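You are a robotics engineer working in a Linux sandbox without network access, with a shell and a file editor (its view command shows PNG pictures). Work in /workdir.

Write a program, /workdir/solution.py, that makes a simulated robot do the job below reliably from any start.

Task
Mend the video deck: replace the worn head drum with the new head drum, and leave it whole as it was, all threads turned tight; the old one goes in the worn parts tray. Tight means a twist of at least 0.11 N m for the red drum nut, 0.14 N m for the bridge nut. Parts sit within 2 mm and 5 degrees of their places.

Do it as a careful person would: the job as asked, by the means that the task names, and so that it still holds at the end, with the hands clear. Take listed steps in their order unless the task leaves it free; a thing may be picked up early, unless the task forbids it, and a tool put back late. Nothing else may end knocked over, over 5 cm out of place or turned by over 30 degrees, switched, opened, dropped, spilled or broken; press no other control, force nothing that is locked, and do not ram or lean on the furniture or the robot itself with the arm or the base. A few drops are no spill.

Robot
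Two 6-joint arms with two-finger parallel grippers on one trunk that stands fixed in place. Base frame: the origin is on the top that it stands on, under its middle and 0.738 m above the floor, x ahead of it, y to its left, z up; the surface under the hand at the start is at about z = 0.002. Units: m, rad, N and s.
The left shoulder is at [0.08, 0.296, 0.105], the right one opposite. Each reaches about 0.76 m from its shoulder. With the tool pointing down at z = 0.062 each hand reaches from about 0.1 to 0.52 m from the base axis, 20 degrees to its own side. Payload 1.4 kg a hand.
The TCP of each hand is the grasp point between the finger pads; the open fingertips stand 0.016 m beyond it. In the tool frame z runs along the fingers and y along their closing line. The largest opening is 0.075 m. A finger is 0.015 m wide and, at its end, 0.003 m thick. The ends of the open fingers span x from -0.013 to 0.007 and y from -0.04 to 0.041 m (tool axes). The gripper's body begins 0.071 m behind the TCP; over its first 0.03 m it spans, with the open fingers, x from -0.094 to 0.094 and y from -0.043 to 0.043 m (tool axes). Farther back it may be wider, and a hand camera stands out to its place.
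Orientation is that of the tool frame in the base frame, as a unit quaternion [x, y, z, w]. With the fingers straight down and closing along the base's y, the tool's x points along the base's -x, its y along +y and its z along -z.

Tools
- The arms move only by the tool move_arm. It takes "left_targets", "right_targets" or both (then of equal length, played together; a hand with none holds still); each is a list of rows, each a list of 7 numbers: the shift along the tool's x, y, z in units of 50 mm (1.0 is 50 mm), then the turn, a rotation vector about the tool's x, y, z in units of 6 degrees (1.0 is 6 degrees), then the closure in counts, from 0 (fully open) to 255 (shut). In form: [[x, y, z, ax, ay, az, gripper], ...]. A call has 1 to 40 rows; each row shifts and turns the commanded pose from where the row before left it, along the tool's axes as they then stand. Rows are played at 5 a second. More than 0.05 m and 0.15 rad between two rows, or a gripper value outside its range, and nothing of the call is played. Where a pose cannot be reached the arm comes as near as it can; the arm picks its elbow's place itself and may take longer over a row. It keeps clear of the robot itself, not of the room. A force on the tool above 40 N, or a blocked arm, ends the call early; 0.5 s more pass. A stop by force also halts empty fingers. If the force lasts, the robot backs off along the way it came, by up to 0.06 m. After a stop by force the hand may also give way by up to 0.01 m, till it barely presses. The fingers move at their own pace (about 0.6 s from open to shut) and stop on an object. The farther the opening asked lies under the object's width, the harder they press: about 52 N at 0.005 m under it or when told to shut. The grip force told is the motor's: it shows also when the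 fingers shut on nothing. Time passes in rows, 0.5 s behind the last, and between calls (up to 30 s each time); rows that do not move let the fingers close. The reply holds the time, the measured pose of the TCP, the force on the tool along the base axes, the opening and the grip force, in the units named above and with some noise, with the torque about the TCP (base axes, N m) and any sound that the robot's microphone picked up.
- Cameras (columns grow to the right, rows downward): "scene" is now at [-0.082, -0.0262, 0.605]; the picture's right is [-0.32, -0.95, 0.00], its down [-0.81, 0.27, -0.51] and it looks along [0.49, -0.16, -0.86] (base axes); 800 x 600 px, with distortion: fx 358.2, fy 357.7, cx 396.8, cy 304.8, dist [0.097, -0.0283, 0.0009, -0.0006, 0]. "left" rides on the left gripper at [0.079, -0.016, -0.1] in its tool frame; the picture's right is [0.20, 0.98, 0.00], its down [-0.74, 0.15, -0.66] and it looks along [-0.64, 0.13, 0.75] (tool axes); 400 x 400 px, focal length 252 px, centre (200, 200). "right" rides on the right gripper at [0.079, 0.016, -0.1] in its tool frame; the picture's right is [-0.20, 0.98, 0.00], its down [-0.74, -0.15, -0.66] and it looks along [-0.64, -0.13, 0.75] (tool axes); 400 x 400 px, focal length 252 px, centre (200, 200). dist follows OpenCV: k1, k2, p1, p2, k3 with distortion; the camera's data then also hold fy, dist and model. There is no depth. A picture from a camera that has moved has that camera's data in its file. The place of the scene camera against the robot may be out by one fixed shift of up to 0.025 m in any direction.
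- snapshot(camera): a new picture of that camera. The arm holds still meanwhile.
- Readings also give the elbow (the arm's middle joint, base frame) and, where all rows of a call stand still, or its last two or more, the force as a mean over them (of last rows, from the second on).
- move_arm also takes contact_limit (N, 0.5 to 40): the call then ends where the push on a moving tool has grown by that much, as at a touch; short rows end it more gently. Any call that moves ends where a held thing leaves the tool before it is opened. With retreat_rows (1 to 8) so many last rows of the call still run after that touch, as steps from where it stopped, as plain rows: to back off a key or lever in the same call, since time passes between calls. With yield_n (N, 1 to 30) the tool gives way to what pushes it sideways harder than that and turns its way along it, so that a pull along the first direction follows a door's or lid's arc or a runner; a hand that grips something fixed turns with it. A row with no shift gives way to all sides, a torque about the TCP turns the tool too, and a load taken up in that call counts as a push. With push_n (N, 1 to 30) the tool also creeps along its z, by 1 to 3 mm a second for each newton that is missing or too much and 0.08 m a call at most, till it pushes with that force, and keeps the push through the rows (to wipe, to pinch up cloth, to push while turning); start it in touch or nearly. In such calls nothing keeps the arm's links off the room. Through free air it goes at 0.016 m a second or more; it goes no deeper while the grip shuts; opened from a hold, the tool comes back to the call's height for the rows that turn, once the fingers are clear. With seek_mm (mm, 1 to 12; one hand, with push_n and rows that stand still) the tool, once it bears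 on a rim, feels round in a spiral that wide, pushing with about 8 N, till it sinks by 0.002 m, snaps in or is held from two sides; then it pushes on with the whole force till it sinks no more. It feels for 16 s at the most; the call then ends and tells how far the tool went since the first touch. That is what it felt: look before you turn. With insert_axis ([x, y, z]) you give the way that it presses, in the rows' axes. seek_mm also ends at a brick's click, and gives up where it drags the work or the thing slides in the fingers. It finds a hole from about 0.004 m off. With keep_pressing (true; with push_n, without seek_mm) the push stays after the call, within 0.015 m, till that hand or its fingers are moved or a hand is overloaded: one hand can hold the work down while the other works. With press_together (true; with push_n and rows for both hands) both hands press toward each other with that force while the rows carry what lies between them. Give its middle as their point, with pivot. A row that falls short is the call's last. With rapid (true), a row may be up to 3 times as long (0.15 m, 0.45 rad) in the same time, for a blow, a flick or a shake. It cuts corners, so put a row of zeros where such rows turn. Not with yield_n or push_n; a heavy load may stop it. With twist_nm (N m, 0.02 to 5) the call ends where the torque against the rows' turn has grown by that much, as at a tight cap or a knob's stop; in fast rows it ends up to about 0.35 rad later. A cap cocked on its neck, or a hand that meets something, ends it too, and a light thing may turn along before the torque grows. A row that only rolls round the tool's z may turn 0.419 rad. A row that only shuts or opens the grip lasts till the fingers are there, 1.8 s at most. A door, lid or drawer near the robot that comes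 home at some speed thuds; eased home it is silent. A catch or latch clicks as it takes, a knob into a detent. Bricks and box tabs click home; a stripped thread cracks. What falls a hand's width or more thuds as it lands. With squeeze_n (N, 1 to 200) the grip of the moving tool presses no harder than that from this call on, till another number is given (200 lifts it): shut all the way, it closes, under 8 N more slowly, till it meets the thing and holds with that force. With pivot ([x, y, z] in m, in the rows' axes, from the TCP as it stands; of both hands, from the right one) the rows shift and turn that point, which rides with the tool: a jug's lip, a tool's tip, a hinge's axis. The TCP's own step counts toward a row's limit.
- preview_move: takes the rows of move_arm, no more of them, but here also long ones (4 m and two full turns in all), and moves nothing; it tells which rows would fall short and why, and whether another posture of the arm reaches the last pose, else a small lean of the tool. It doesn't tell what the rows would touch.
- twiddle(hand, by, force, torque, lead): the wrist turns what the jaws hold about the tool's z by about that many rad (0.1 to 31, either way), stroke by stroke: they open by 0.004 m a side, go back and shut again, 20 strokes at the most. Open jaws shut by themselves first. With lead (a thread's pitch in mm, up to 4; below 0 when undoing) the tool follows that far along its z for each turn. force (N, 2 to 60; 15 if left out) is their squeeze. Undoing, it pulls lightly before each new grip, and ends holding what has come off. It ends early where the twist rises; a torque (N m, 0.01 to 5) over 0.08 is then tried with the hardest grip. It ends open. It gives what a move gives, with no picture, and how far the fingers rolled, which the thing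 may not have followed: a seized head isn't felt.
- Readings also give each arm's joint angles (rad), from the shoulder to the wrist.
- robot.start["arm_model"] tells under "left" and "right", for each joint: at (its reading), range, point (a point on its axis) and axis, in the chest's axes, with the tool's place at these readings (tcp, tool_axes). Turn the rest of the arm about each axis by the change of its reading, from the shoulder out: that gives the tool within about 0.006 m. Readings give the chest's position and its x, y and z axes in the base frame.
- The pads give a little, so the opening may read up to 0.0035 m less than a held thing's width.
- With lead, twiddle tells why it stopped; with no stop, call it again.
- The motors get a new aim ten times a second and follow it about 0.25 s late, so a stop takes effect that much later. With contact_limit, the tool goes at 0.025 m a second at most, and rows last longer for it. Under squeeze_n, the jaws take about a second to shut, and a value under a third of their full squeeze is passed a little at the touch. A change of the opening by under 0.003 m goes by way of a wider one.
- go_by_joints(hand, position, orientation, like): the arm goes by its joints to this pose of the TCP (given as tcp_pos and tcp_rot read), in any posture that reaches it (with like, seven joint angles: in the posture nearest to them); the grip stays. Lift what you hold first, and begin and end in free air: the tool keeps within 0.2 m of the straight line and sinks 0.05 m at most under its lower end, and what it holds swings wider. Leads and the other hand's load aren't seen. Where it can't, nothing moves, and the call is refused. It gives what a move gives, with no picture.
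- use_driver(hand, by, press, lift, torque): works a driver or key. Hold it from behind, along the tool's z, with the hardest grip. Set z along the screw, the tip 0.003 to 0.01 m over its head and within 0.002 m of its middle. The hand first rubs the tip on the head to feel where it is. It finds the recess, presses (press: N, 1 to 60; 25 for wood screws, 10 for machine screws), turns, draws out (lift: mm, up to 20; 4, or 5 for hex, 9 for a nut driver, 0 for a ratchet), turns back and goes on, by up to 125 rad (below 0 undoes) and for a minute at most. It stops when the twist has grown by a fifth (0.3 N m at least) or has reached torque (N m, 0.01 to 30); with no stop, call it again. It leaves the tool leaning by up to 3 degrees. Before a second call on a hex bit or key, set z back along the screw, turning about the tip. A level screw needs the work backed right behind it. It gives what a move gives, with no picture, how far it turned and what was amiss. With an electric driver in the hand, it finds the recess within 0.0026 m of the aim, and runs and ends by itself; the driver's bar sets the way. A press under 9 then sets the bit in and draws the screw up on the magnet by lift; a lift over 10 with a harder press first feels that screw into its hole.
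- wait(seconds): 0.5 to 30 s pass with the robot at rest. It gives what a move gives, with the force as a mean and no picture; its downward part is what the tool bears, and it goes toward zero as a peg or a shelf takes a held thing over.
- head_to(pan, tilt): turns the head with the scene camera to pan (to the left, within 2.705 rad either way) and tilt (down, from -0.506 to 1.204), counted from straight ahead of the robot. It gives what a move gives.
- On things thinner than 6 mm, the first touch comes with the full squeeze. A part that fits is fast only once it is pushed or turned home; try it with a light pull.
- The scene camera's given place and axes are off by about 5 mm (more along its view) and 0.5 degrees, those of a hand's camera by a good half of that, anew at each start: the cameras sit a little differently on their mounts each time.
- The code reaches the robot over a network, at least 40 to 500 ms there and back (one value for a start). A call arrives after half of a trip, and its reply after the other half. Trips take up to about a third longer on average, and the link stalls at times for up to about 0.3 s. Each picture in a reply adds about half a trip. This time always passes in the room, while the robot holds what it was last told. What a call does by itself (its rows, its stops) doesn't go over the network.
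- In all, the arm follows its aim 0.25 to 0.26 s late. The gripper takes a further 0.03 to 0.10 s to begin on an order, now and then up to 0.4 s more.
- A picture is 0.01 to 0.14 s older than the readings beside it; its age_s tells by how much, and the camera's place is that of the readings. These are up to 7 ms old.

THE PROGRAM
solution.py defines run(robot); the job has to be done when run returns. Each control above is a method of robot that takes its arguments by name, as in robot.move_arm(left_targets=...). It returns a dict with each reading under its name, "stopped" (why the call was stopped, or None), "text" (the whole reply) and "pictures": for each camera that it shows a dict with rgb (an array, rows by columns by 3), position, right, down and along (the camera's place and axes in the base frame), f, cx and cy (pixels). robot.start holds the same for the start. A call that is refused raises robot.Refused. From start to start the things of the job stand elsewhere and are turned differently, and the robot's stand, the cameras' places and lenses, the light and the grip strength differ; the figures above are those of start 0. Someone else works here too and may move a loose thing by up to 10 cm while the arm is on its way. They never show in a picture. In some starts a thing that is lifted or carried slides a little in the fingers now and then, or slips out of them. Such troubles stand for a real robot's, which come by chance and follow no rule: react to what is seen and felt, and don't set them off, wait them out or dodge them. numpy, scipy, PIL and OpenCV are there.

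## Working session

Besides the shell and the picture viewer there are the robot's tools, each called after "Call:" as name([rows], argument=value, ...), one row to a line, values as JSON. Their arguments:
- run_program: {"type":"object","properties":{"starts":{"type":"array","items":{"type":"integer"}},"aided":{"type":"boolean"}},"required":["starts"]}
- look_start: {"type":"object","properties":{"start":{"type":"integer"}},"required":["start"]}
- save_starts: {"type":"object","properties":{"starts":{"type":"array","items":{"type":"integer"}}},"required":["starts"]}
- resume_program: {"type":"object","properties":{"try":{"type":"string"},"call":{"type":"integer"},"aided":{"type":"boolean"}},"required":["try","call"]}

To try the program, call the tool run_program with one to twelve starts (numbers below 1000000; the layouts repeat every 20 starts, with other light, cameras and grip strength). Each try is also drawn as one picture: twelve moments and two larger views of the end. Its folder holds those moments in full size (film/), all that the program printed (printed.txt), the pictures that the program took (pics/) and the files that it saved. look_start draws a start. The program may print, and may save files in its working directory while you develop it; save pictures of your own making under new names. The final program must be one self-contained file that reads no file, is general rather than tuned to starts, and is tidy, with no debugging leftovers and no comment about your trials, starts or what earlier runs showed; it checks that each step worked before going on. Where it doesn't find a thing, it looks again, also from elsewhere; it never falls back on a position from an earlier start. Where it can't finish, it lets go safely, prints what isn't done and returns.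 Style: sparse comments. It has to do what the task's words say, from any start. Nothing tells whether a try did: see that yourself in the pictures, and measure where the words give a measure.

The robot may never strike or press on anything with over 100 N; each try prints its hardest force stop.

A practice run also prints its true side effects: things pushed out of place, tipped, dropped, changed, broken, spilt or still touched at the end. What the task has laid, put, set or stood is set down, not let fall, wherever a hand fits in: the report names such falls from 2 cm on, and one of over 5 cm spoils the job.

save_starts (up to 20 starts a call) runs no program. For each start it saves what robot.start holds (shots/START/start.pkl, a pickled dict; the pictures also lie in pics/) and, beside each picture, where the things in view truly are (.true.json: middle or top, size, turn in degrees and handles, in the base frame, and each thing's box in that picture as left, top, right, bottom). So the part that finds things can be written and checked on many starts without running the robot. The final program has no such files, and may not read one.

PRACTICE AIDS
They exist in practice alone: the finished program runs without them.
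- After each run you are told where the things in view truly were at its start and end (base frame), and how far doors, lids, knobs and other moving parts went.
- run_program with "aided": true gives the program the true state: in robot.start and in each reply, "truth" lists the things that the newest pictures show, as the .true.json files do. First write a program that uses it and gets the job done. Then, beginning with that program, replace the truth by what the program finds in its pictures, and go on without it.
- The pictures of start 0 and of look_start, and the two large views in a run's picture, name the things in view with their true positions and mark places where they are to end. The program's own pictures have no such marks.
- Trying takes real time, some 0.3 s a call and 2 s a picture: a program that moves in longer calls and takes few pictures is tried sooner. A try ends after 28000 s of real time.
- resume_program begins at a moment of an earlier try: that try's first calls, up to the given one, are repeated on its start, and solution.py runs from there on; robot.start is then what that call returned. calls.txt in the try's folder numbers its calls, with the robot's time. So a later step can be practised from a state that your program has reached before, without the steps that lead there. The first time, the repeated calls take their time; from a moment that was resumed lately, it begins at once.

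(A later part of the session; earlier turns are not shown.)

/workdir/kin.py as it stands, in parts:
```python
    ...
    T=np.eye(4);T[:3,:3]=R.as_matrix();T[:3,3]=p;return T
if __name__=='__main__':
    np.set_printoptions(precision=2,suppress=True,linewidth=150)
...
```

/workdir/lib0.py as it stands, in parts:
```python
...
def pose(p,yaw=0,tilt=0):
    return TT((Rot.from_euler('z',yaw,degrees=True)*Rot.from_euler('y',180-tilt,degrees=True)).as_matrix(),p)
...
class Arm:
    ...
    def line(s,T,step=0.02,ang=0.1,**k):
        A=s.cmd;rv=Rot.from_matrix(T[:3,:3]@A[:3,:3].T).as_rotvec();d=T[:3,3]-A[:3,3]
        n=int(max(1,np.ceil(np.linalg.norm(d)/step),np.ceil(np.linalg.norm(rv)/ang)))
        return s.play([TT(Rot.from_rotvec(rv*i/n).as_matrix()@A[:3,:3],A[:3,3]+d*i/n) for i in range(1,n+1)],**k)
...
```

View /workdir/v/b.png

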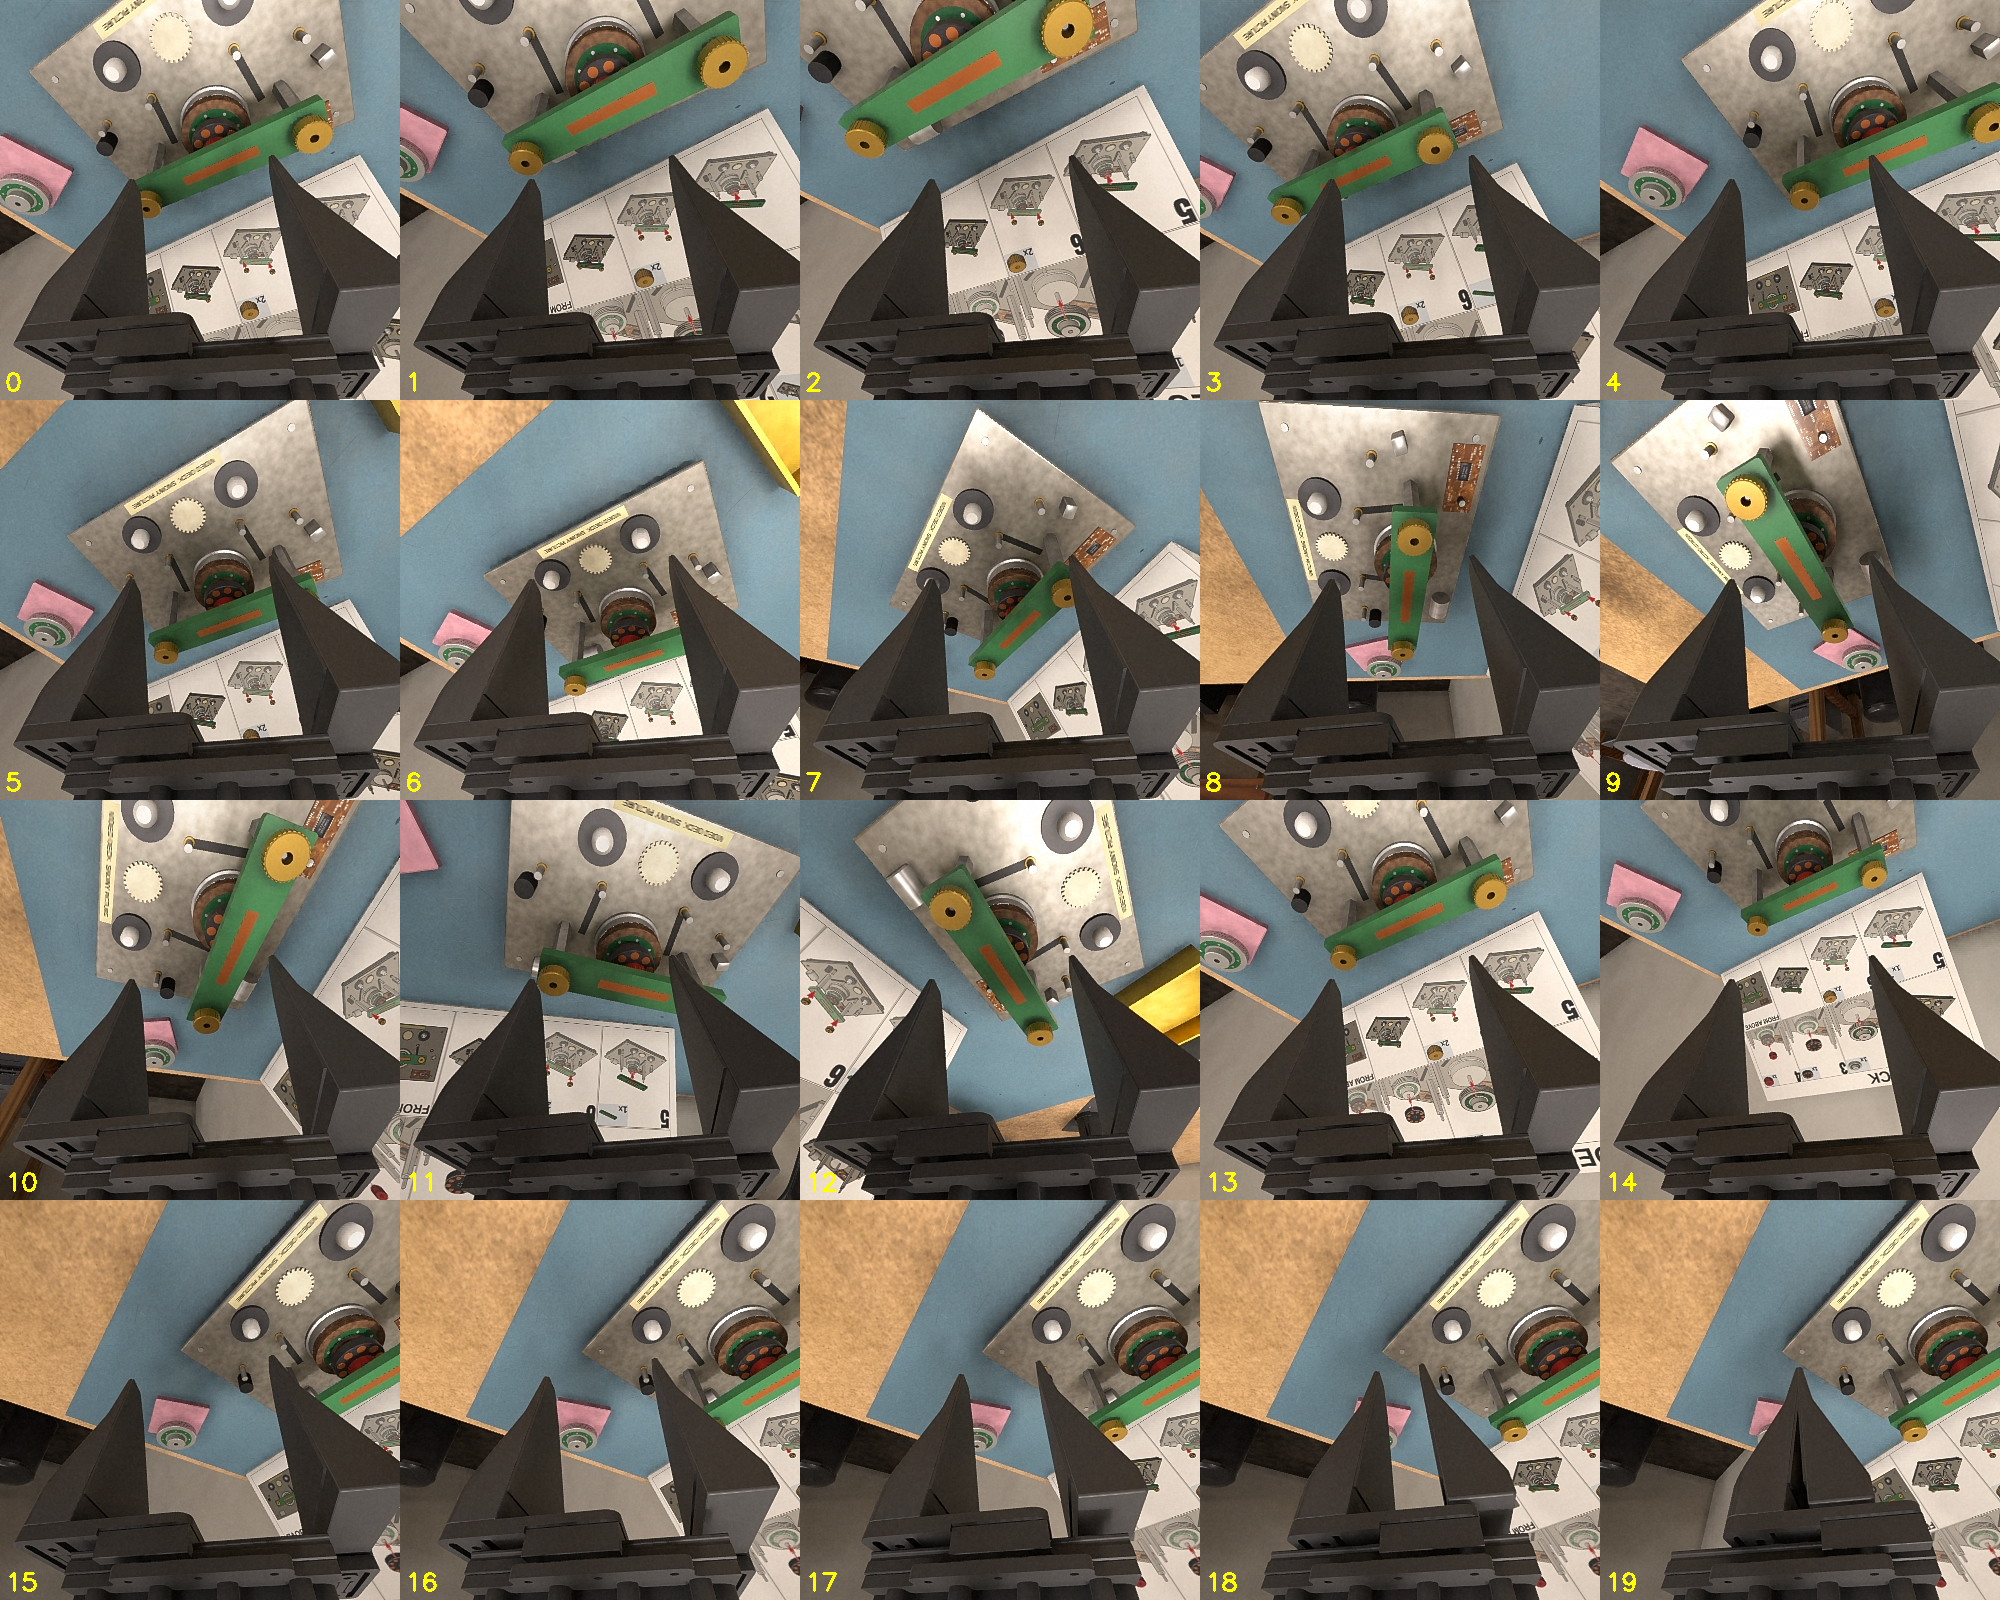

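```bash
cd /workdir; cat > vw.py <<'E'
import cv2,numpy as np,pickle
def big(rgb,s=3,grid=True,crop=None):
    m=cv2.resize(np.ascontiguousarray(rgb[...,::-1]),None,fx=s,fy=s,interpolation=cv2.INTER_CUBIC)
    if grid:
        for k in range(0,rgb.shape[1],20):
            cv2.line(m,(int((k+.5)*s),0),(int((k+.5)*s),8),(0,0,255),1);cv2.putText(m,str(k),(int(k*s),20),0,0.35,(0,0,255),1)
            cv2.line(m,(0,int((k+.5)*s)),(8,int((k+.5)*s)),(0,0,255),1);cv2.putText(m,str(k),(10,int(k*s)+5),0,0.35,(0,0,255),1)
    return m
E
python3 -c "
from vw import *
L=pickle.load(open('runs/004_start0/log.pkl','rb'))
ims=[big(L[i][2]['pictures']['right']['rgb'],3,False)[:840] for i in (0,8)]
cv2.imwrite('v/a.png',np.vstack(ims))
ims=[big(L[i][2]['pictures']['right']['rgb'],3,False)[:840] for i in (11,12)]
cv2.imwrite('v/b.png',np.vstack(ims))
"
```

```text
(no output)
```

View /workdir/v/a.png

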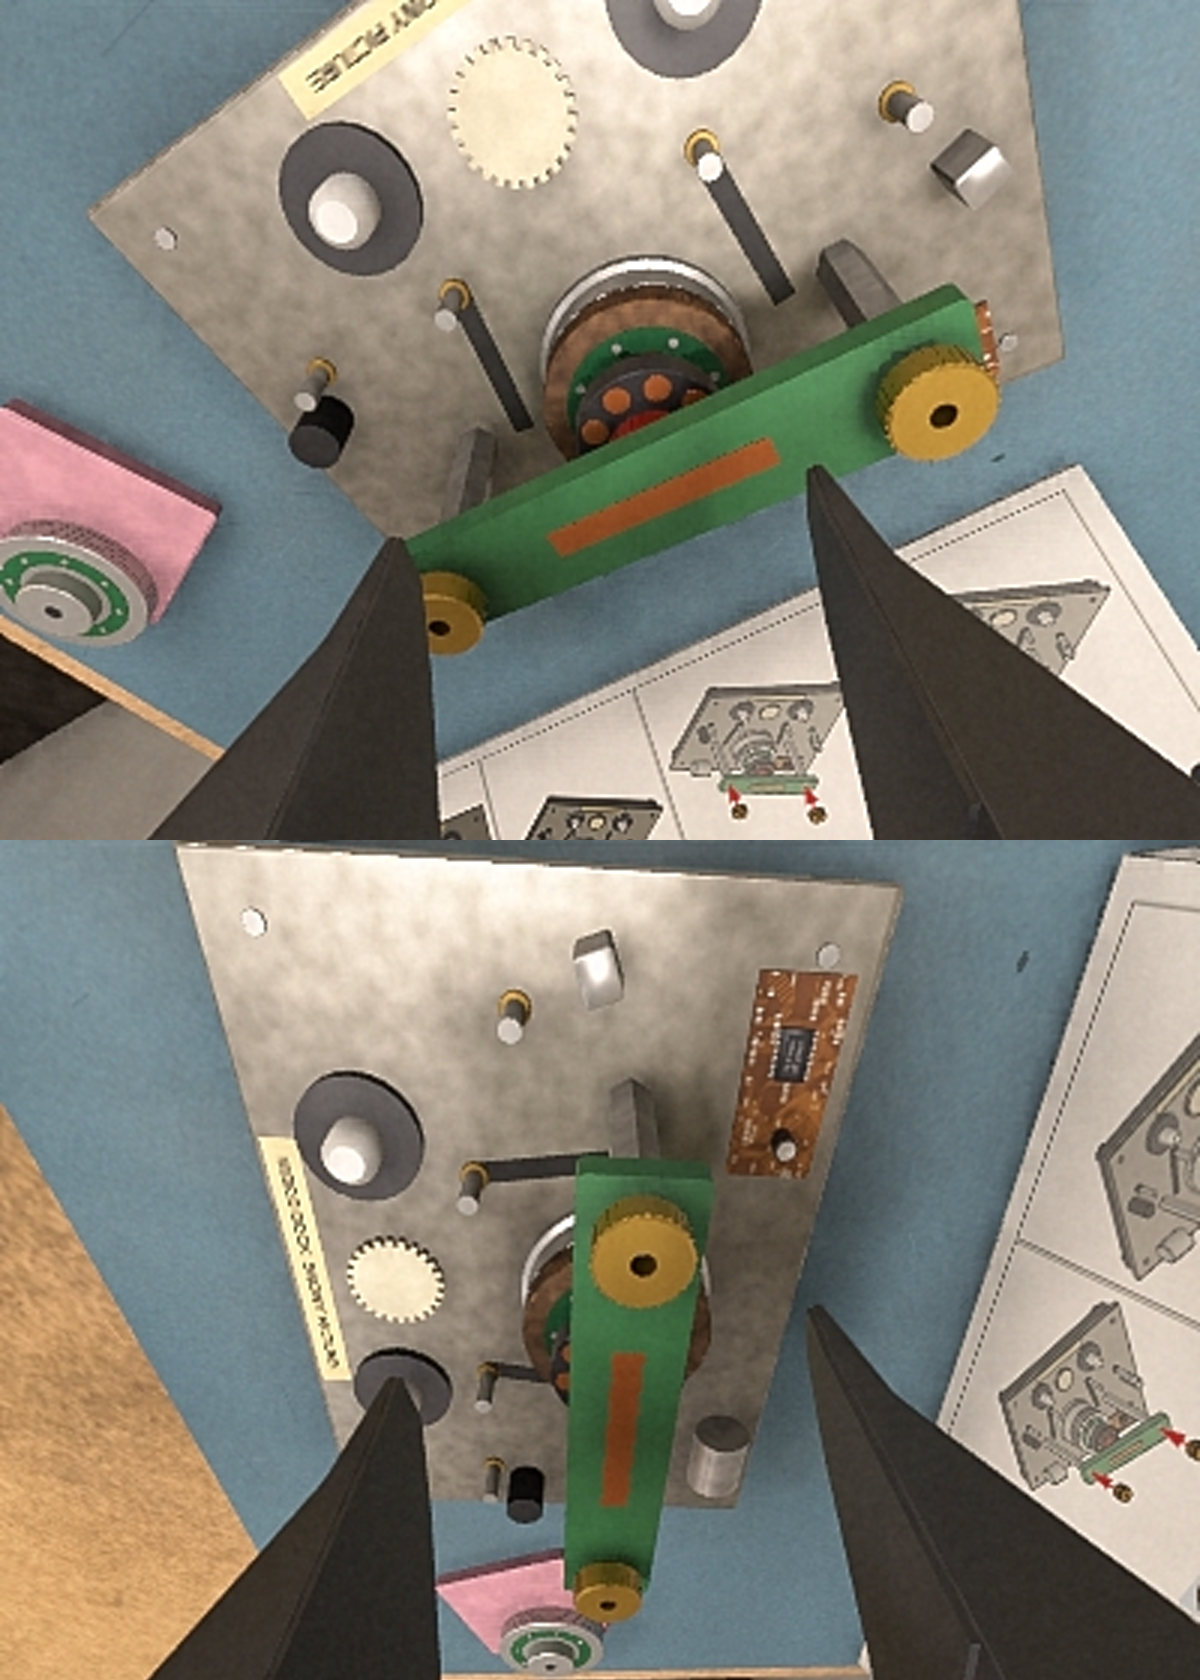

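View /workdir/v/b.png

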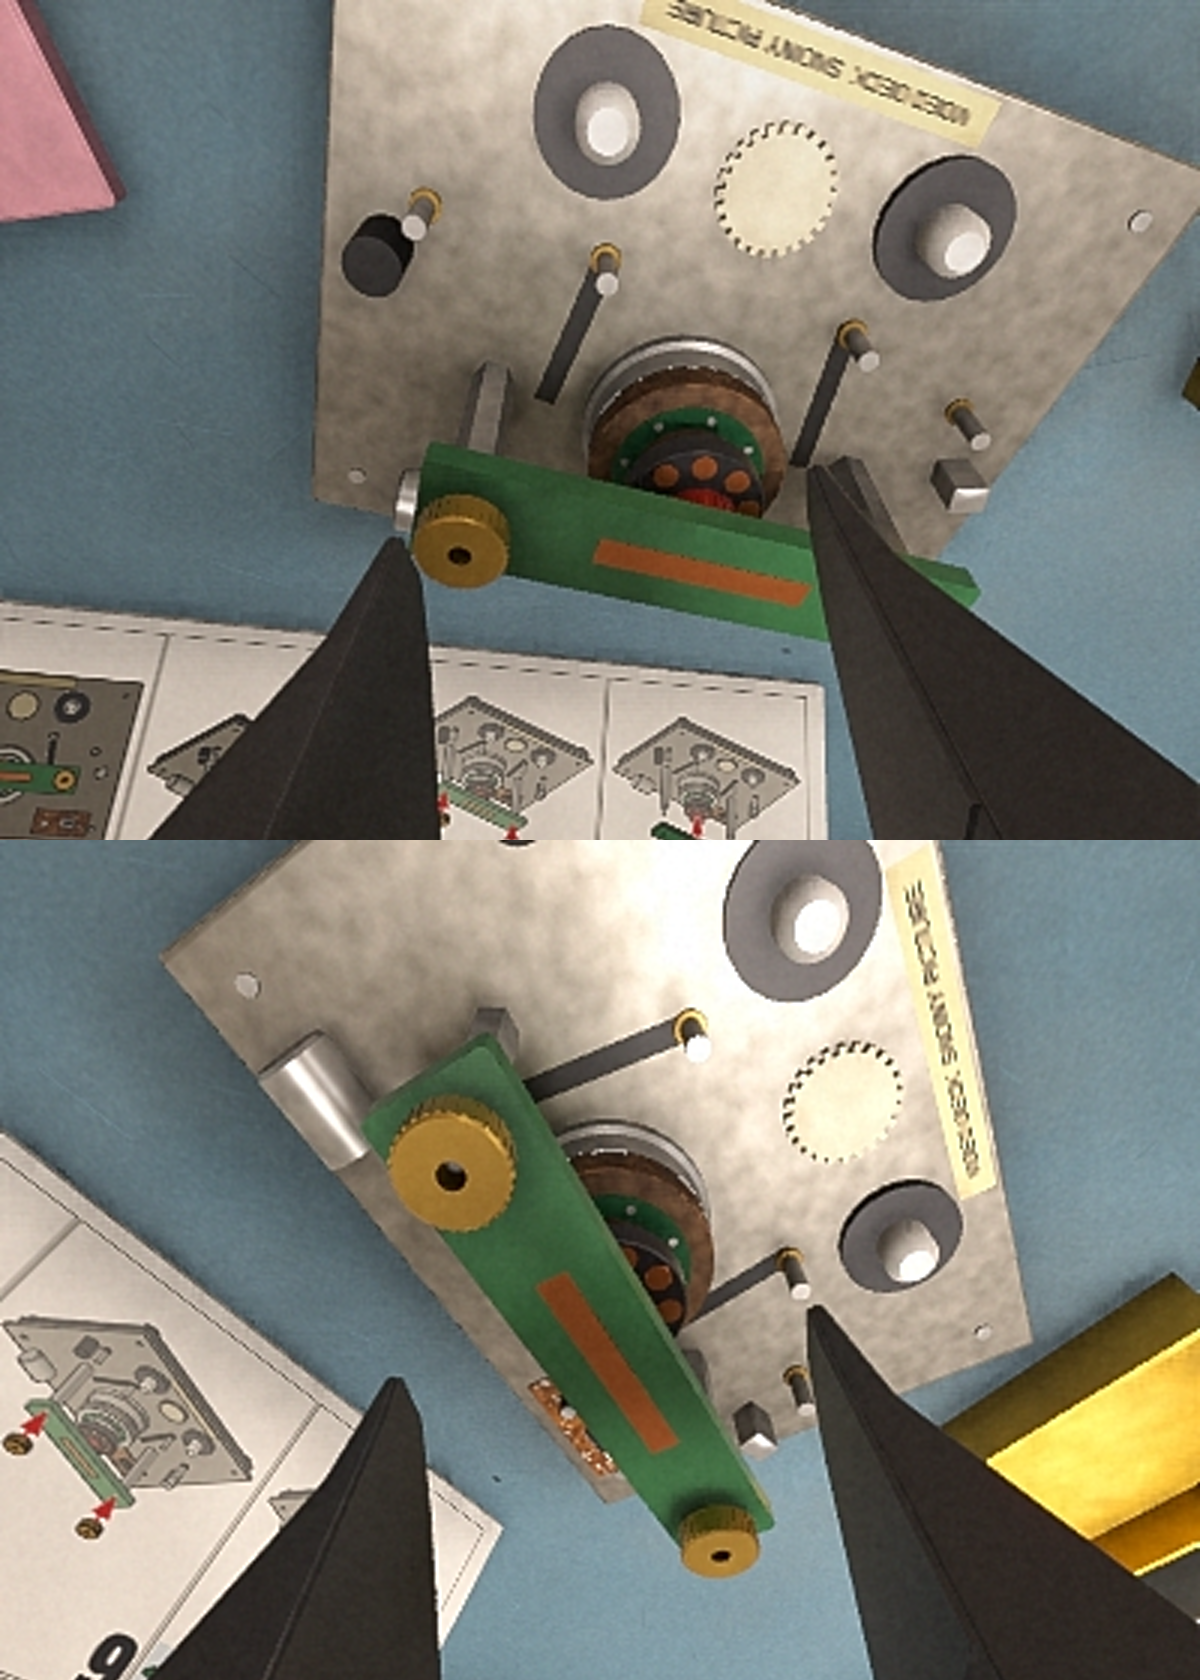

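```bash
cd /workdir; cat > ba0.py <<'E'
import numpy as np,pickle
from scipy.optimize import least_squares
from scipy.spatial.transform import Rotation as Rot
np.set_printoptions(precision=1,suppress=True,linewidth=150)
L=pickle.load(open('runs/004_start0/log.pkl','rb'))
O={0:dict(cPM=(88,213),cMP=(1064,357),sPM=(165,238),sMP=(1008,341),hP=(335,217),gear=(513,113),lPi=(305,120),lPo=(279,76),At=(446,315),Ab=(453,294),Bt=(709,166),Bb=(702,147),Ct=(919,117),Cb=(898,102),Dt=(308,396),Db=(320,372),rol=(316,440),nM=(944,415),nP=(439,627),tPM=(548,535),tPP=(560,557),tMM=(770,437),tMP=(780,462),e1=(514,431),e2=(534,426),e3=(774,305),e4=(794,294)),
8:dict(cMM=(178,847),cMP=(902,885),cPP=(738,1507),sMM=(253,921),sMP=(828,954),hM=(346,1162),gear=(396,1281),lMo=(259,1137),lMi=(295,1138),lPo=(325,1379),lPi=(351,1381),Bt=(469,1203),Bb=(473,1175),Ct=(510,1028),Cb=(514,1004),At=(484,1402),Ab=(487,1371),Dt=(491,1496),rol=(525,1510),nM=(644,1265),nP=(607,1605),tMM=(613,1353),tMP=(645,1354),tPM=(603,1505),tPP=(630,1506)),
11:dict(cPP=(314,498),sPP=(357,475),sMM=(1140,221),hP=(606,130),hM=(965,251),gear=(776,190),lPi=(640,27),lMi=(976,148),lMo=(1000,103),At=(606,281),Ab=(605,259),Bt=(868,357),Bb=(851,334),Ct=(980,438),Cb=(961,411),Dt=(414,226),Db=(425,203),rol=(372,263),nP=(460,555),tPM=(597,538),tPP=(592,562),tMM=(812,586),tMP=(799,606),e1=(535,398),e2=(554,404),e3=(789,463),e4=(807,467)),
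12:dict(cPP=(162,958),cMM=(1033,1343),cMP=(605,1502),sPP=(247,985),sMM=(983,1332),hP=(815,925),hM=(916,1262),gear=(843,1103),lMi=(962,1199),lMo=(997,1186),lPi=(886,869),At=(698,1046),Ab=(691,1027),Bt=(800,1290),Bb=(790,1259),Ct=(806,1408),Cb=(795,1376),nP=(451,1176),nM=(721,1556),tPP=(537,1287),tPM=(567,1273),tMP=(651,1452),tMM=(677,1445))}
Rd=Rot.from_euler('z',-50,degrees=True).as_matrix();pd=np.array([354,-177,0.])
obs=[(i,k,(np.array(v)-[0,840 if i in(8,12) else 0]+.5)/3) for i,d in O.items() for k,v in d.items()]
names=sorted({k for i,k,v in obs});ids=list(O)
cams={}
for i in ids:
    p=L[i][2]['pictures']['right'];R=Rot.from_matrix(np.c_[p['right'],p['down'],p['along']]).as_matrix()
    cams[i]=(Rd.T@R,Rd.T@(p['position']*1000-pd))
def proj(R,t,X):
    c=(X-t)@R;return 200+251.5*c[...,:2]/c[...,2:]
X0=[]
for n in names:
    i,k,v=[o for o in obs if o[1]==n][0];R,t=cams[i];d=R@np.r_[(v-200)/251.5,1];z=110 if n[0] in'nt' else 20
    X0.append(t+d*(z-t[2])/d[2])
def unpack(x):
    C={i:(Rot.from_rotvec(x[6*j:6*j+3]).as_matrix()@cams[i][0],cams[i][1]+x[6*j+3:6*j+6]) for j,i in enumerate(ids)}
    return C,dict(zip(names,x[24:].reshape(-1,3)))
def f(x):
    C,X=unpack(x);r=[proj(*C[i],X[k])-v for i,k,v in obs]
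    r+=[(X['nP']-[64,25,117])*3,(X['nM']-[-64,25,117])*3]
    for k in('PM','PP','MM','MP'):
        r+=[(X['c'+k][:2]-[120 if k[0]=='P' else -120,90 if k[1]=='P' else -90])*.5,[(X['c'+k][2]-X['cPP'][2])*3,X['s'+k][2]-X['sPP'][2]]]
    return np.concatenate(r)
s=least_squares(f,np.r_[np.zeros(24),np.ravel(X0)],loss='soft_l1',f_scale=.5)
C,X=unpack(s.x);print('rms',np.sqrt((s.fun**2).mean()))
for n in names: print(n,X[n],end='; ')
print()
for j,i in enumerate(ids):
    p=L[i][2]['pictures']['right']
    print(i,'rot',np.degrees(Rd@s.x[6*j:6*j+3]),'cam',Rd@s.x[6*j+3:6*j+6],'tcp',Rd@(s.x[6*j+3:6*j+6]+(C[i][0]-cams[i][0])@(cams[i][0].T@(Rd.T@(L[i][1][:3,3]*1000-pd)-cams[i][1]))))
pickle.dump(C,open('c0.pkl','wb'))
E
python3 ba0.py
```

```text
rms 0.30157495455817696
Ab [ 40.4 -22.2  27.9]; At [ 40.3 -22.2  44.9]; Bb [-40.1 -22.2  27.7]; Bt [-40.1 -21.9  46. ]; Cb [-88.9  -7.8  27.3]; Ct [-88.4  -7.8  46.1]; Db [ 93.  -22.6  28. ]; Dt [ 92.7 -21.9  45. ]; cMM [-118.9  -89.1   24.2]; cMP [-119.7   89.9   24.2]; cPM [119.9 -89.4  24.2]; cPP [120.   90.4  24.2]; e1 [50.3 26.4 27.3]; e2 [43.6 28.1 25.8]; e3 [-42.9  27.8  25.7]; e4 [-49.3  26.9  26.9]; gear [  0.1 -52.5  26.7]; hM [-50.4 -56.4  44.4]; hP [ 50.5 -56.5  44. ]; lMi [-48.3 -77.   24.9]; lMo [-48.3 -87.6  25.4]; lPi [ 48.3 -77.   26.7]; lPo [ 48.4 -87.5  24.9]; nM [-64.1  25.  117. ]; nP [ 64.  25. 117.]; rol [103.   -8.3  42.6]; sMM [-104.6  -74.1   25.5]; sMP [-104.3   74.7   25.5]; sPM [105.3 -74.3  25.5]; sPP [105.1  75.3  25.5]; tMM [-30.2  21.1 103.7]; tMP [-30.   29.1 103.2]; tPM [ 29.7  21.3 103.2]; tPP [ 30.   29.1 103.5]; 
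0 rot [-0.3  0.6  0.8] cam [-0.6 -1.6  1. ] tcp [-1.9 -1.   0. ]
8 rot [-0.1  1.   1. ] cam [-2.8  1.7  0.7] tcp [-3.4  2.5 -0.2]
11 rot [-0.4  0.2  0.6] cam [-0.1 -1.6  1.2] tcp [-1.3 -1.8  0.5]
12 rot [ 0.1 -0.   0.7] cam [ 2.1 -1.9  0. ] tcp [ 1.2 -2.   0.1]
```

```bash
cd /workdir; python3 -c "
from vw import *
L=pickle.load(open('runs/004_start0/log.pkl','rb'))
ims=[big((255*(L[i][2]['pictures']['right']['rgb']/255.)**0.6).astype(np.uint8),3,False)[420:] for i in (15,18)]
cv2.imwrite('v/a.png',np.vstack(ims))
from scipy.spatial.transform import Rotation as Rot
for s in range(6):
    d=pickle.load(open(f'shots/{s}/start.pkl','rb'));p=d['pictures']['right']
    R=Rot.from_quat(d['right_tcp_rot']).as_matrix()
    print((R.T@(p['position']-d['right_tcp_pos'])*1000).round(1),(R.T@p['right']).round(3),(R.T@p['along']).round(3))
"
```

```text
[  78.9   15.5 -100.2] [-0.203  0.979 -0.   ] [-0.643 -0.133  0.754]
[  77.6   16.  -100. ] [-0.203  0.979  0.002] [-0.643 -0.135  0.754]
[ 80.   16.4 -99.7] [-0.204  0.979 -0.001] [-0.643 -0.133  0.754]
[ 77.6  15.6 -99.8] [-0.203  0.979  0.   ] [-0.644 -0.133  0.753]
[  77.5   15.5 -100.2] [-0.204  0.979  0.   ] [-0.641 -0.134  0.756]
[  78.8   15.2 -100.1] [-0.203  0.979  0.   ] [-0.643 -0.134  0.754]
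```

View /workdir/v/a.png

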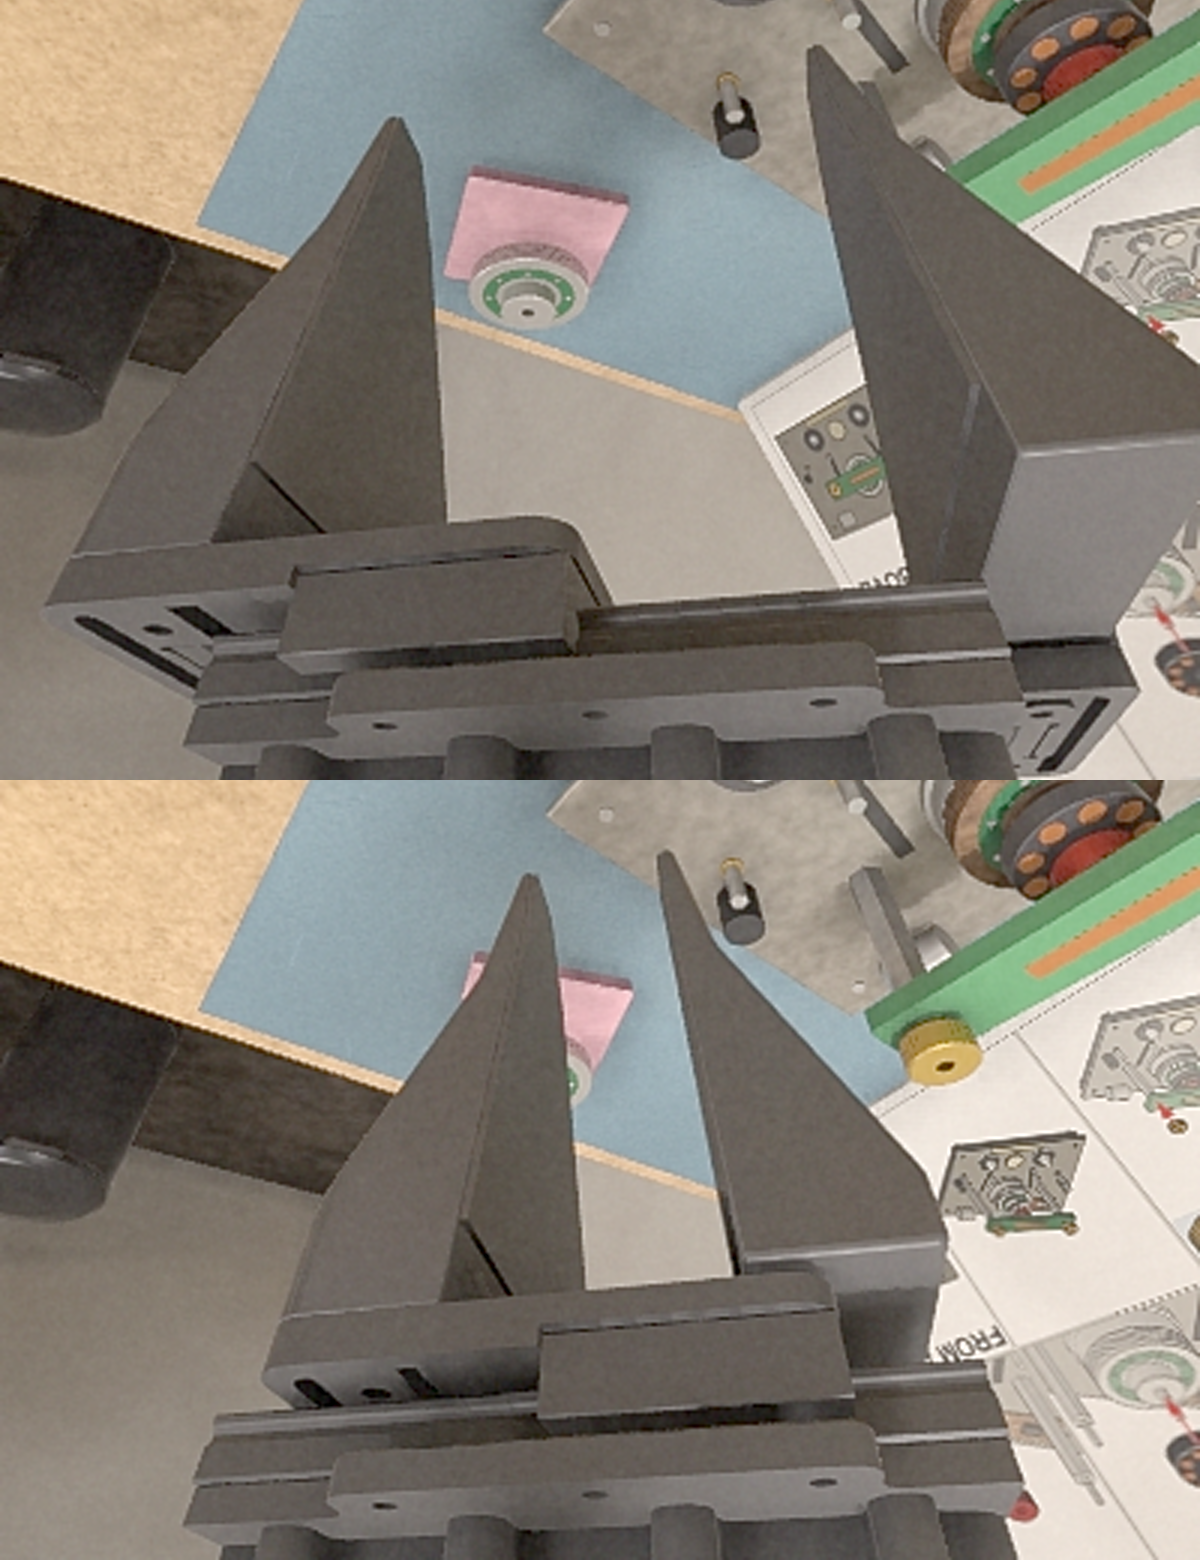

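```bash
cd /workdir; cat > vis0.py <<'E'
import numpy as np, cv2
from scipy.spatial.transform import Rotation as Rot
DARK=(-1/3,-1/3,-1/3);LIGHT=(1/3,1/3,1/3);YELLOW=(.5,.5,-1);GREEN=(-.5,1,-.5);WARM=(.7,0,-.7);RED=(1,-.5,-.5);ORANGE=(.7,-.7,0)
def frame(R=np.eye(3),p=(0,0,0)):
    T=np.eye(4);T[:3,:3]=R;T[:3,3]=p;return T
def rot(v): return Rot.from_rotvec(v).as_matrix()
def rz(deg): return rot([0,0,np.radians(deg)])
def inv(T): return frame(T[:3,:3].T,-T[:3,:3].T@T[:3,3])
def apply(T,P): return np.asarray(P)@T[:3,:3].T+T[:3,3]
def unit(v): return v/np.maximum(np.linalg.norm(v,axis=-1,keepdims=True),1e-9)
class Solid:
    def __init__(s,x,y,z0,z1,a,b=None,tint=None,yaw=0,use='tls',face=None,n=None,opaque=True):
        s.x,s.y,s.z0,s.z1,s.a,s.b,s.tint,s.yaw,s.use,s.face,s.opaque=x,y,z0,z1,a,b,tint,yaw,use,face,opaque
        s.n=n or ((int(np.clip(a*2,12,48)),0) if b is None else (int(np.clip(a/2,2,30)),int(np.clip(b/2,2,30))))
        s.nz=int(np.clip((z1-z0)/3,1,10))
    def edges(s,eye):
        c=np.array([s.x,s.y,0.]);R=rz(s.yaw);e=(eye-c)@R
        if s.b is None:
            t=np.arange(s.n[0])*2*np.pi/s.n[0];N=np.c_[np.cos(t),np.sin(t),0*t];P=N*s.a
            d=np.hypot(*e[:2]);t=np.arctan2(e[1],e[0])+np.array([-1,1])*np.arccos(min(s.a/max(d,1e-6),1))
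            VN=np.c_[np.cos(t),np.sin(t),0*t];V=VN*s.a;vok=np.full(2,d>s.a*1.2)
        else:
            u,v=[(np.arange(k)+.5)/k*2-1 for k in s.n]
            P=np.vstack([np.c_[u,0*u+g,0*u] for g in(-1,1)]+[np.c_[0*v+g,v,0*v] for g in(-1,1)])*[s.a,s.b,0]
            N=np.vstack([np.c_[0*u,0*u+g,0*u] for g in(-1,1)]+[np.c_[0*v+g,0*v,0*v] for g in(-1,1)])
            VN=np.array([[1,1,0],[1,-1,0],[-1,1,0],[-1,-1,0.]]);V=VN*[s.a,s.b,0]
            f=((e-V)*VN)[:,:2]>0;vok=f[:,0]!=f[:,1]
        near=((e-P)*N).sum(1)>0;Z=np.array([0,0,1.]);Tn=np.cross(Z,N)
        out=[]
        if 't' in s.use: out.append((P+Z*s.z1,Tn,N,s.tint,~near))
        if 'l' in s.use: out.append((P+Z*s.z0,Tn,N,s.tint,near))
        if s.face is not None: out.append((P+Z*s.z1,Tn,N,s.face,near))
        if 's' in s.use and s.z1-s.z0>4:
            for z in s.z0+(np.arange(s.nz)+.5)/s.nz*(s.z1-s.z0): out.append((V+Z*z,0*V+Z,VN,s.tint,vok))
        return [(p@R.T+c,t@R.T,n@R.T,0*p+w,ok) for p,t,n,w,ok in out]
    def hides(s,eye,P,pad=0.):
        c=np.array([s.x,s.y,0.]);R=rz(s.yaw);e=(eye-c)@R;d=(P-c)@R-e;d[np.abs(d)<1e-9]=1e-9
        def slab(k,lo,hi):
            a,b=(lo-e[k])/d[:,k],(hi-e[k])/d[:,k];return np.minimum(a,b),np.maximum(a,b)
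        lo,hi=slab(2,s.z0,s.z1+pad)
        if s.b is None:
            A=(d[:,:2]**2).sum(1);B=d[:,:2]@e[:2];D=B*B-A*(e[:2]@e[:2]-(s.a+pad)**2);q=np.sqrt(np.maximum(D,0))
            spans=[((-B-q)/A,(-B+q)/A)]
        else: spans=[slab(0,-s.a-pad,s.a+pad),slab(1,-s.b-pad,s.b+pad)]
        for a,b in spans: lo,hi=np.maximum(lo,a),np.minimum(hi,b)
        L=np.linalg.norm(d,axis=1)
        return (lo<hi)&(hi>0)&(lo<1-(3*pad+.5)/L)
def edges(model,eye,raw=False):
    parts=[(k,e) for k,s in enumerate(model) if s.tint is not None for e in s.edges(eye)]
    P,T,N,W,ok=[np.concatenate([e[i] for k,e in parts]) for i in range(5)]
    own=np.concatenate([np.full(len(e[0]),k) for k,e in parts])
    if raw: return P
    for k,s in enumerate(model):
        if s.opaque and s.z1-s.z0>1.5: ok&=~(s.hides(eye,P,.7)&(own!=k)&(P[:,2]<s.z1-.1))
    return P,T,N,W,ok,own
class View:
    def __init__(s,pic):
        s.rgb=pic['rgb'];s.f=pic['f'];s.c=np.array([pic['cx'],pic['cy']])-.5
        if 'dist' in pic:
            K=np.array([[s.f,0,s.c[0]],[0,pic['fy'],s.c[1]],[0,0,1]]);K2=K.copy();K2[1,1]=s.f
            s.rgb=cv2.undistort(s.rgb,K,np.array(pic['dist'],float),None,K2)
        s.pose=frame(Rot.from_matrix(np.c_[pic['right'],pic['down'],pic['along']]).as_matrix(),np.array(pic['position'])*1000)
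        s.img=s.rgb.astype(np.float32);s.free=np.ones(s.rgb.shape[:2],np.uint8)
    def px(s,C): return s.c+s.f*C[...,:2]/np.maximum(C[...,2:],1.)
    def normals(s,T,P,Tn,N):
        uv=s.px(apply(T,P));t=unit(s.px(apply(T,P+Tn*.1))-uv);n=np.c_[-t[:,1],t[:,0]]
        return uv,n*np.sign(((s.px(apply(T,P+N*.1))-uv)*n).sum(1))[:,None]
    def clear(s,uv):
        h,w=s.free.shape;i=np.rint(uv).astype(int)
        return (i[...,0]>2)&(i[...,1]>2)&(i[...,0]<w-3)&(i[...,1]<h-3)&(s.free[i[...,1].clip(0,h-1),i[...,0].clip(0,w-1)]>0)
    def probe(s,uv,n,W,reach):
        k=np.arange(-reach-3,reach+3.1,.5);t=np.c_[-n[:,1],n[:,0]]
        Q=(uv[:,None]+k[None,:,None]*n[:,None]).astype(np.float32);t=t[:,None].astype(np.float32)
        I=sum(cv2.remap(s.img,Q+t*g,None,cv2.INTER_LINEAR,borderMode=cv2.BORDER_REPLICATE) for g in(-.8,0,.8))/3
        I=cv2.GaussianBlur(I,(5,1),1.)
        step=I[:,:-4]-I[:,4:];level=cv2.blur(I,(13,1))[:,2:-2]+12
        r=((step/level)*W[:,None]).sum(2);k=k[2:-2]
        peak=np.zeros_like(r);peak[:,1:-1]=(r[:,1:-1]>=r[:,:-2])&(r[:,1:-1]>r[:,2:])
        j=np.argmax(peak*r*np.exp(-.5*(k/reach*1.3)**2)*(np.abs(k)<=reach),1).clip(1,len(k)-2);i=np.arange(len(j))
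        g=(step*(W/level[i,j])[:,None]).sum(2)
        for _ in range(2): j=(j+np.argmax(np.c_[g[i,j-1],g[i,j],g[i,j+1]],1)-1).clip(1,len(k)-2)
        a,b,c=g[i,j-1],g[i,j],g[i,j+1]
        off=k[j]+.25*np.clip((a-c)/np.minimum(a-2*b+c,-1e-6),-1,1)
        return off,b*(np.abs(off)<=reach)
def track(view,model,T,sig=(5,5,5,.05,.05,.05),reach=(8,5,3,2,2),centre=(0,0,0)):
    prior=T;info=np.diag(1/np.array(sig,float)**2);centre=np.array(centre,float);x=np.zeros(6)
    def at(x): R=rot(x[3:]);return prior@frame(R,centre-R@centre+x[:3])
    for rch in reach:
        T=at(x);P,Tn,N,W,ok,own=edges(model,inv(T)[:3,3])
        uv,n=view.normals(T,P,Tn,N);ok&=view.clear(uv)&(apply(T,P)[:,2]>20)
        P,uv,n,W=P[ok],uv[ok],n[ok],W[ok]
        off,g=view.probe(uv,n,W,rch);goal=uv+n*off[:,None];w0=np.clip((g-.04)/.15,0,1)
        for it in range(4):
            uv=view.px(apply(at(x),P));r=((goal-uv)*n).sum(1)
            J=np.stack([((view.px(apply(at(x+d),P))-uv)*n).sum(1)/d.sum() for d in np.diag([.01]*3+[1e-4]*3)],1)
            w=w0/(1+(r/(rch/4))**2)**2
            H=(J*w[:,None]).T@J/(rch/2)**2+info
            x=x+np.linalg.solve(H,(J*w[:,None]).T@r/(rch/2)**2-info@x)
    return at(x),dict(share=float(((np.abs(r)<1)&(w0>.3)).mean()),n=len(r),cov=np.linalg.inv(H),P=P,r=r,w=w,goal=goal,nrm=n,ok=ok,own=own[ok])
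def draw(view,model,T,s=3,m=None,col=(0,0,255)):
    if m is None: m=cv2.resize(np.ascontiguousarray(view.rgb[...,::-1]),None,fx=s,fy=s,interpolation=cv2.INTER_CUBIC)
    P,Tn,N,W,ok,own=edges(model,inv(T)[:3,3]);uv=view.px(apply(T,P));ok&=view.clear(uv)
    for u in uv[ok]: cv2.circle(m,tuple(np.rint((u+.5)*s*4-2).astype(int)),5,col,-1,cv2.LINE_AA,2)
    return m
E
cat > m0.py <<'E'
from vis0 import *
DEF=dict(pa=120,pb=90,pz=24,rx=50,ry=-56,rr=18,rz=27,hr=7.,hz=42,ly=-82,la=48,lb=5.5,lz=24.3,ax=40,ay=-22,cx=-88,cy=-8,dx=92,dy=-22,br=4,bz=27,ox=103,oy=-8,orr=7,oz=43,sx=43.5,sy=3,sa=25,sb=3,syaw=82,sz=24.3,qx=-75,qy=72,qa=26,qb=12,qz=25.5,scx=105,scy=75,scr=2.5,scz=25,
 ba=77,bb=15,bz0=91,bz1=103,ta=30,tb=4,tz=103.2,nr=11,nh=2.5,nz0=103,nz1=117)
def deck(p):
    S=Solid;g=lambda *k:[p[i] for i in k]
    M=[S(0,0,p['pz']-1,p['pz'],p['pa'],p['pb'],WARM,use='t',n=(30,22)),S(0,p['ly'],p['lz'],p['lz'],p['la'],p['lb'],YELLOW,n=(24,2)),
       S(p['ox'],p['oy'],24,p['oz'],p['orr'],None,DARK,n=(20,0)),S(p['qx'],p['qy'],24,p['qz'],p['qa'],p['qb'],WARM,n=(12,6)),
       S(0,25,24,58,33),S(-100,12,24,40,6,6),S(95,68,24,44,14,12)]
    for k in(-1,1):
        M+=[S(k*p['rx'],p['ry'],24,p['rz'],p['rr'],None,DARK,n=(36,0)),S(k*p['rx'],p['ry'],27,44,8),
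            S(k*p['sx'],p['sy'],p['sz'],p['sz'],p['sa'],p['sb'],DARK,yaw=k*p['syaw'],n=(12,2)),S(k*64,25,24,91,7.5)]
        M+=[S(k*p['scx'],j*p['scy'],24,p['scz'],p['scr'],None,LIGHT,n=(8,0)) for j in(-1,1)]
    for x,y in((p['ax'],p['ay']),(-p['ax'],p['ay']),g('cx','cy'),g('dx','dy')):
        M+=[S(x,y,24,p['bz'],p['br'],None,YELLOW,n=(12,0)),S(x,y,27,45,2.5)]
    return M
def bridge(p):
    return [Solid(0,25,p['bz0'],p['bz1'],p['ba'],p['bb'],GREEN,n=(30,7)),Solid(0,25,p['tz'],p['tz'],p['ta'],p['tb'],ORANGE,n=(15,2))]
def nut(p,x):
    return [Solid(x,25,p['nz0'],p['nz1'],p['nr'],None,WARM,n=(32,0)),Solid(x,25,p['nz1'],p['nz1'],p['nh'],None,DARK,n=(12,0))]
def whole(p): return deck(p)+bridge(p)+nut(p,64)+nut(p,-64)+[Solid(0,25,58,76,21),Solid(0,25,76,90,12)]
def darkmask(v):
    g=cv2.GaussianBlur(v.img,(0,0),1);d=((g.max(2)<100)&(g.max(2)-g.min(2)<25)).astype(np.uint8);d[:150]=0;d[330:]=1
    d=cv2.morphologyEx(d,cv2.MORPH_OPEN,np.ones((3,3)));n,l=cv2.connectedComponents(d)
    v.free=1-cv2.dilate((l==l[-1,200]).astype(np.uint8),np.ones((7,7)))
E
cat > ba1.py <<'E'
from m0 import *
import pickle,json
np.set_printoptions(precision=2,suppress=True,linewidth=150)
def refine(items,p,keys,rounds=3,reach=(3,2,2)):
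    for rd in range(rounds):
        H=np.eye(len(keys))*.05;b=np.zeros(len(keys))
        for it in items:
            v,mk,T=it[:3];T,q=track(v,mk(p),T,reach=reach,sig=it[3] if len(it)>3 else (5,5,5,.05,.05,.05));it[2]=T
            eye=inv(T)[:3,3];f=lambda P,T=T:(v.px(apply(T,P))*q['nrm']).sum(1)
            u0=f(q['P']);Jp=np.stack([(f(edges(mk({**p,k:p[k]+.01}),eye,True)[q['ok']])-u0)/.01 for k in keys],1)
            Jc=np.stack([(f(q['P'],T@frame(rot(d[3:]),d[:3]))-u0)/d.sum() for d in np.diag([.01]*3+[1e-4]*3)],1)
            r=(q['goal']*q['nrm']).sum(1)-u0;w=q['w'][:,None]
            C=np.linalg.inv((Jc*w).T@Jc+np.diag(1/np.array(it[3] if len(it)>3 else (5,5,5,.05,.05,.05))**2));B=(Jp*w).T@Jc
            H+=(Jp*w).T@Jp-B@C@B.T;b+=(Jp*w).T@r-B@C@((Jc*w).T@r)
        p={**p,**{k:p[k]+d for k,d in zip(keys,np.linalg.solve(H,b))}}
    return p
if __name__=='__main__':
    L=pickle.load(open('runs/004_start0/log.pkl','rb'));D=frame(rz(-50.6),[355,-176,0]);p=dict(DEF);items=[]
    for t,c,r in L[:16]:
        v=View(r['pictures']['right']);darkmask(v);T,q=track(v,whole(p),inv(v.pose)@D,reach=(12,8,5,3,2));items.append([v,whole,T])
    keys=[k for k in p if k not in('hr','hz','nz1')]
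    p=refine(items,p,keys,4,(4,3,2));p=refine(items,p,keys,3)
    print({k:round(float(x),2) for k,x in p.items()});json.dump(p,open('p0.json','w'))
    for v,mk,T in items:
        T,q=track(v,whole(p),T,reach=(2,2));B=v.pose@T
        print(q['n'],round(q['share'],2),np.sqrt((q['w']*q['r']**2).sum()/q['w'].sum()).round(2),apply(B,[0,25,100]),Rot.from_matrix(B[:3,:3]).as_euler('xyz',degrees=True))
    cv2.imwrite('v/a.png',np.vstack([draw(items[i][0],whole(p),items[i][2])[:840] for i in(0,8)]))
E
time python3 ba1.py
```

```text
Traceback (most recent call last):
  File "/workdir/ba1.py", line 22, in <module>
    p=refine(items,p,keys,4,(4,3,2));p=refine(items,p,keys,3)
  File "/workdir/ba1.py", line 10, in refine
    u0=f(q['P']);Jp=np.stack([(f(edges(mk({**p,k:p[k]+.01}),eye,True)[q['ok']])-u0)/.01 for k in keys],1)
                                 ~~~~~~~~~~~~~~~~~~~~~~~~~~~~~~~~~~~~^^^^^^^^^
IndexError: boolean index did not match indexed array along axis 0; size of axis is 1168 but size of corresponding boolean axis is 1172

real	0m1.904s
user	0m1.874s
sys	0m0.131s
```

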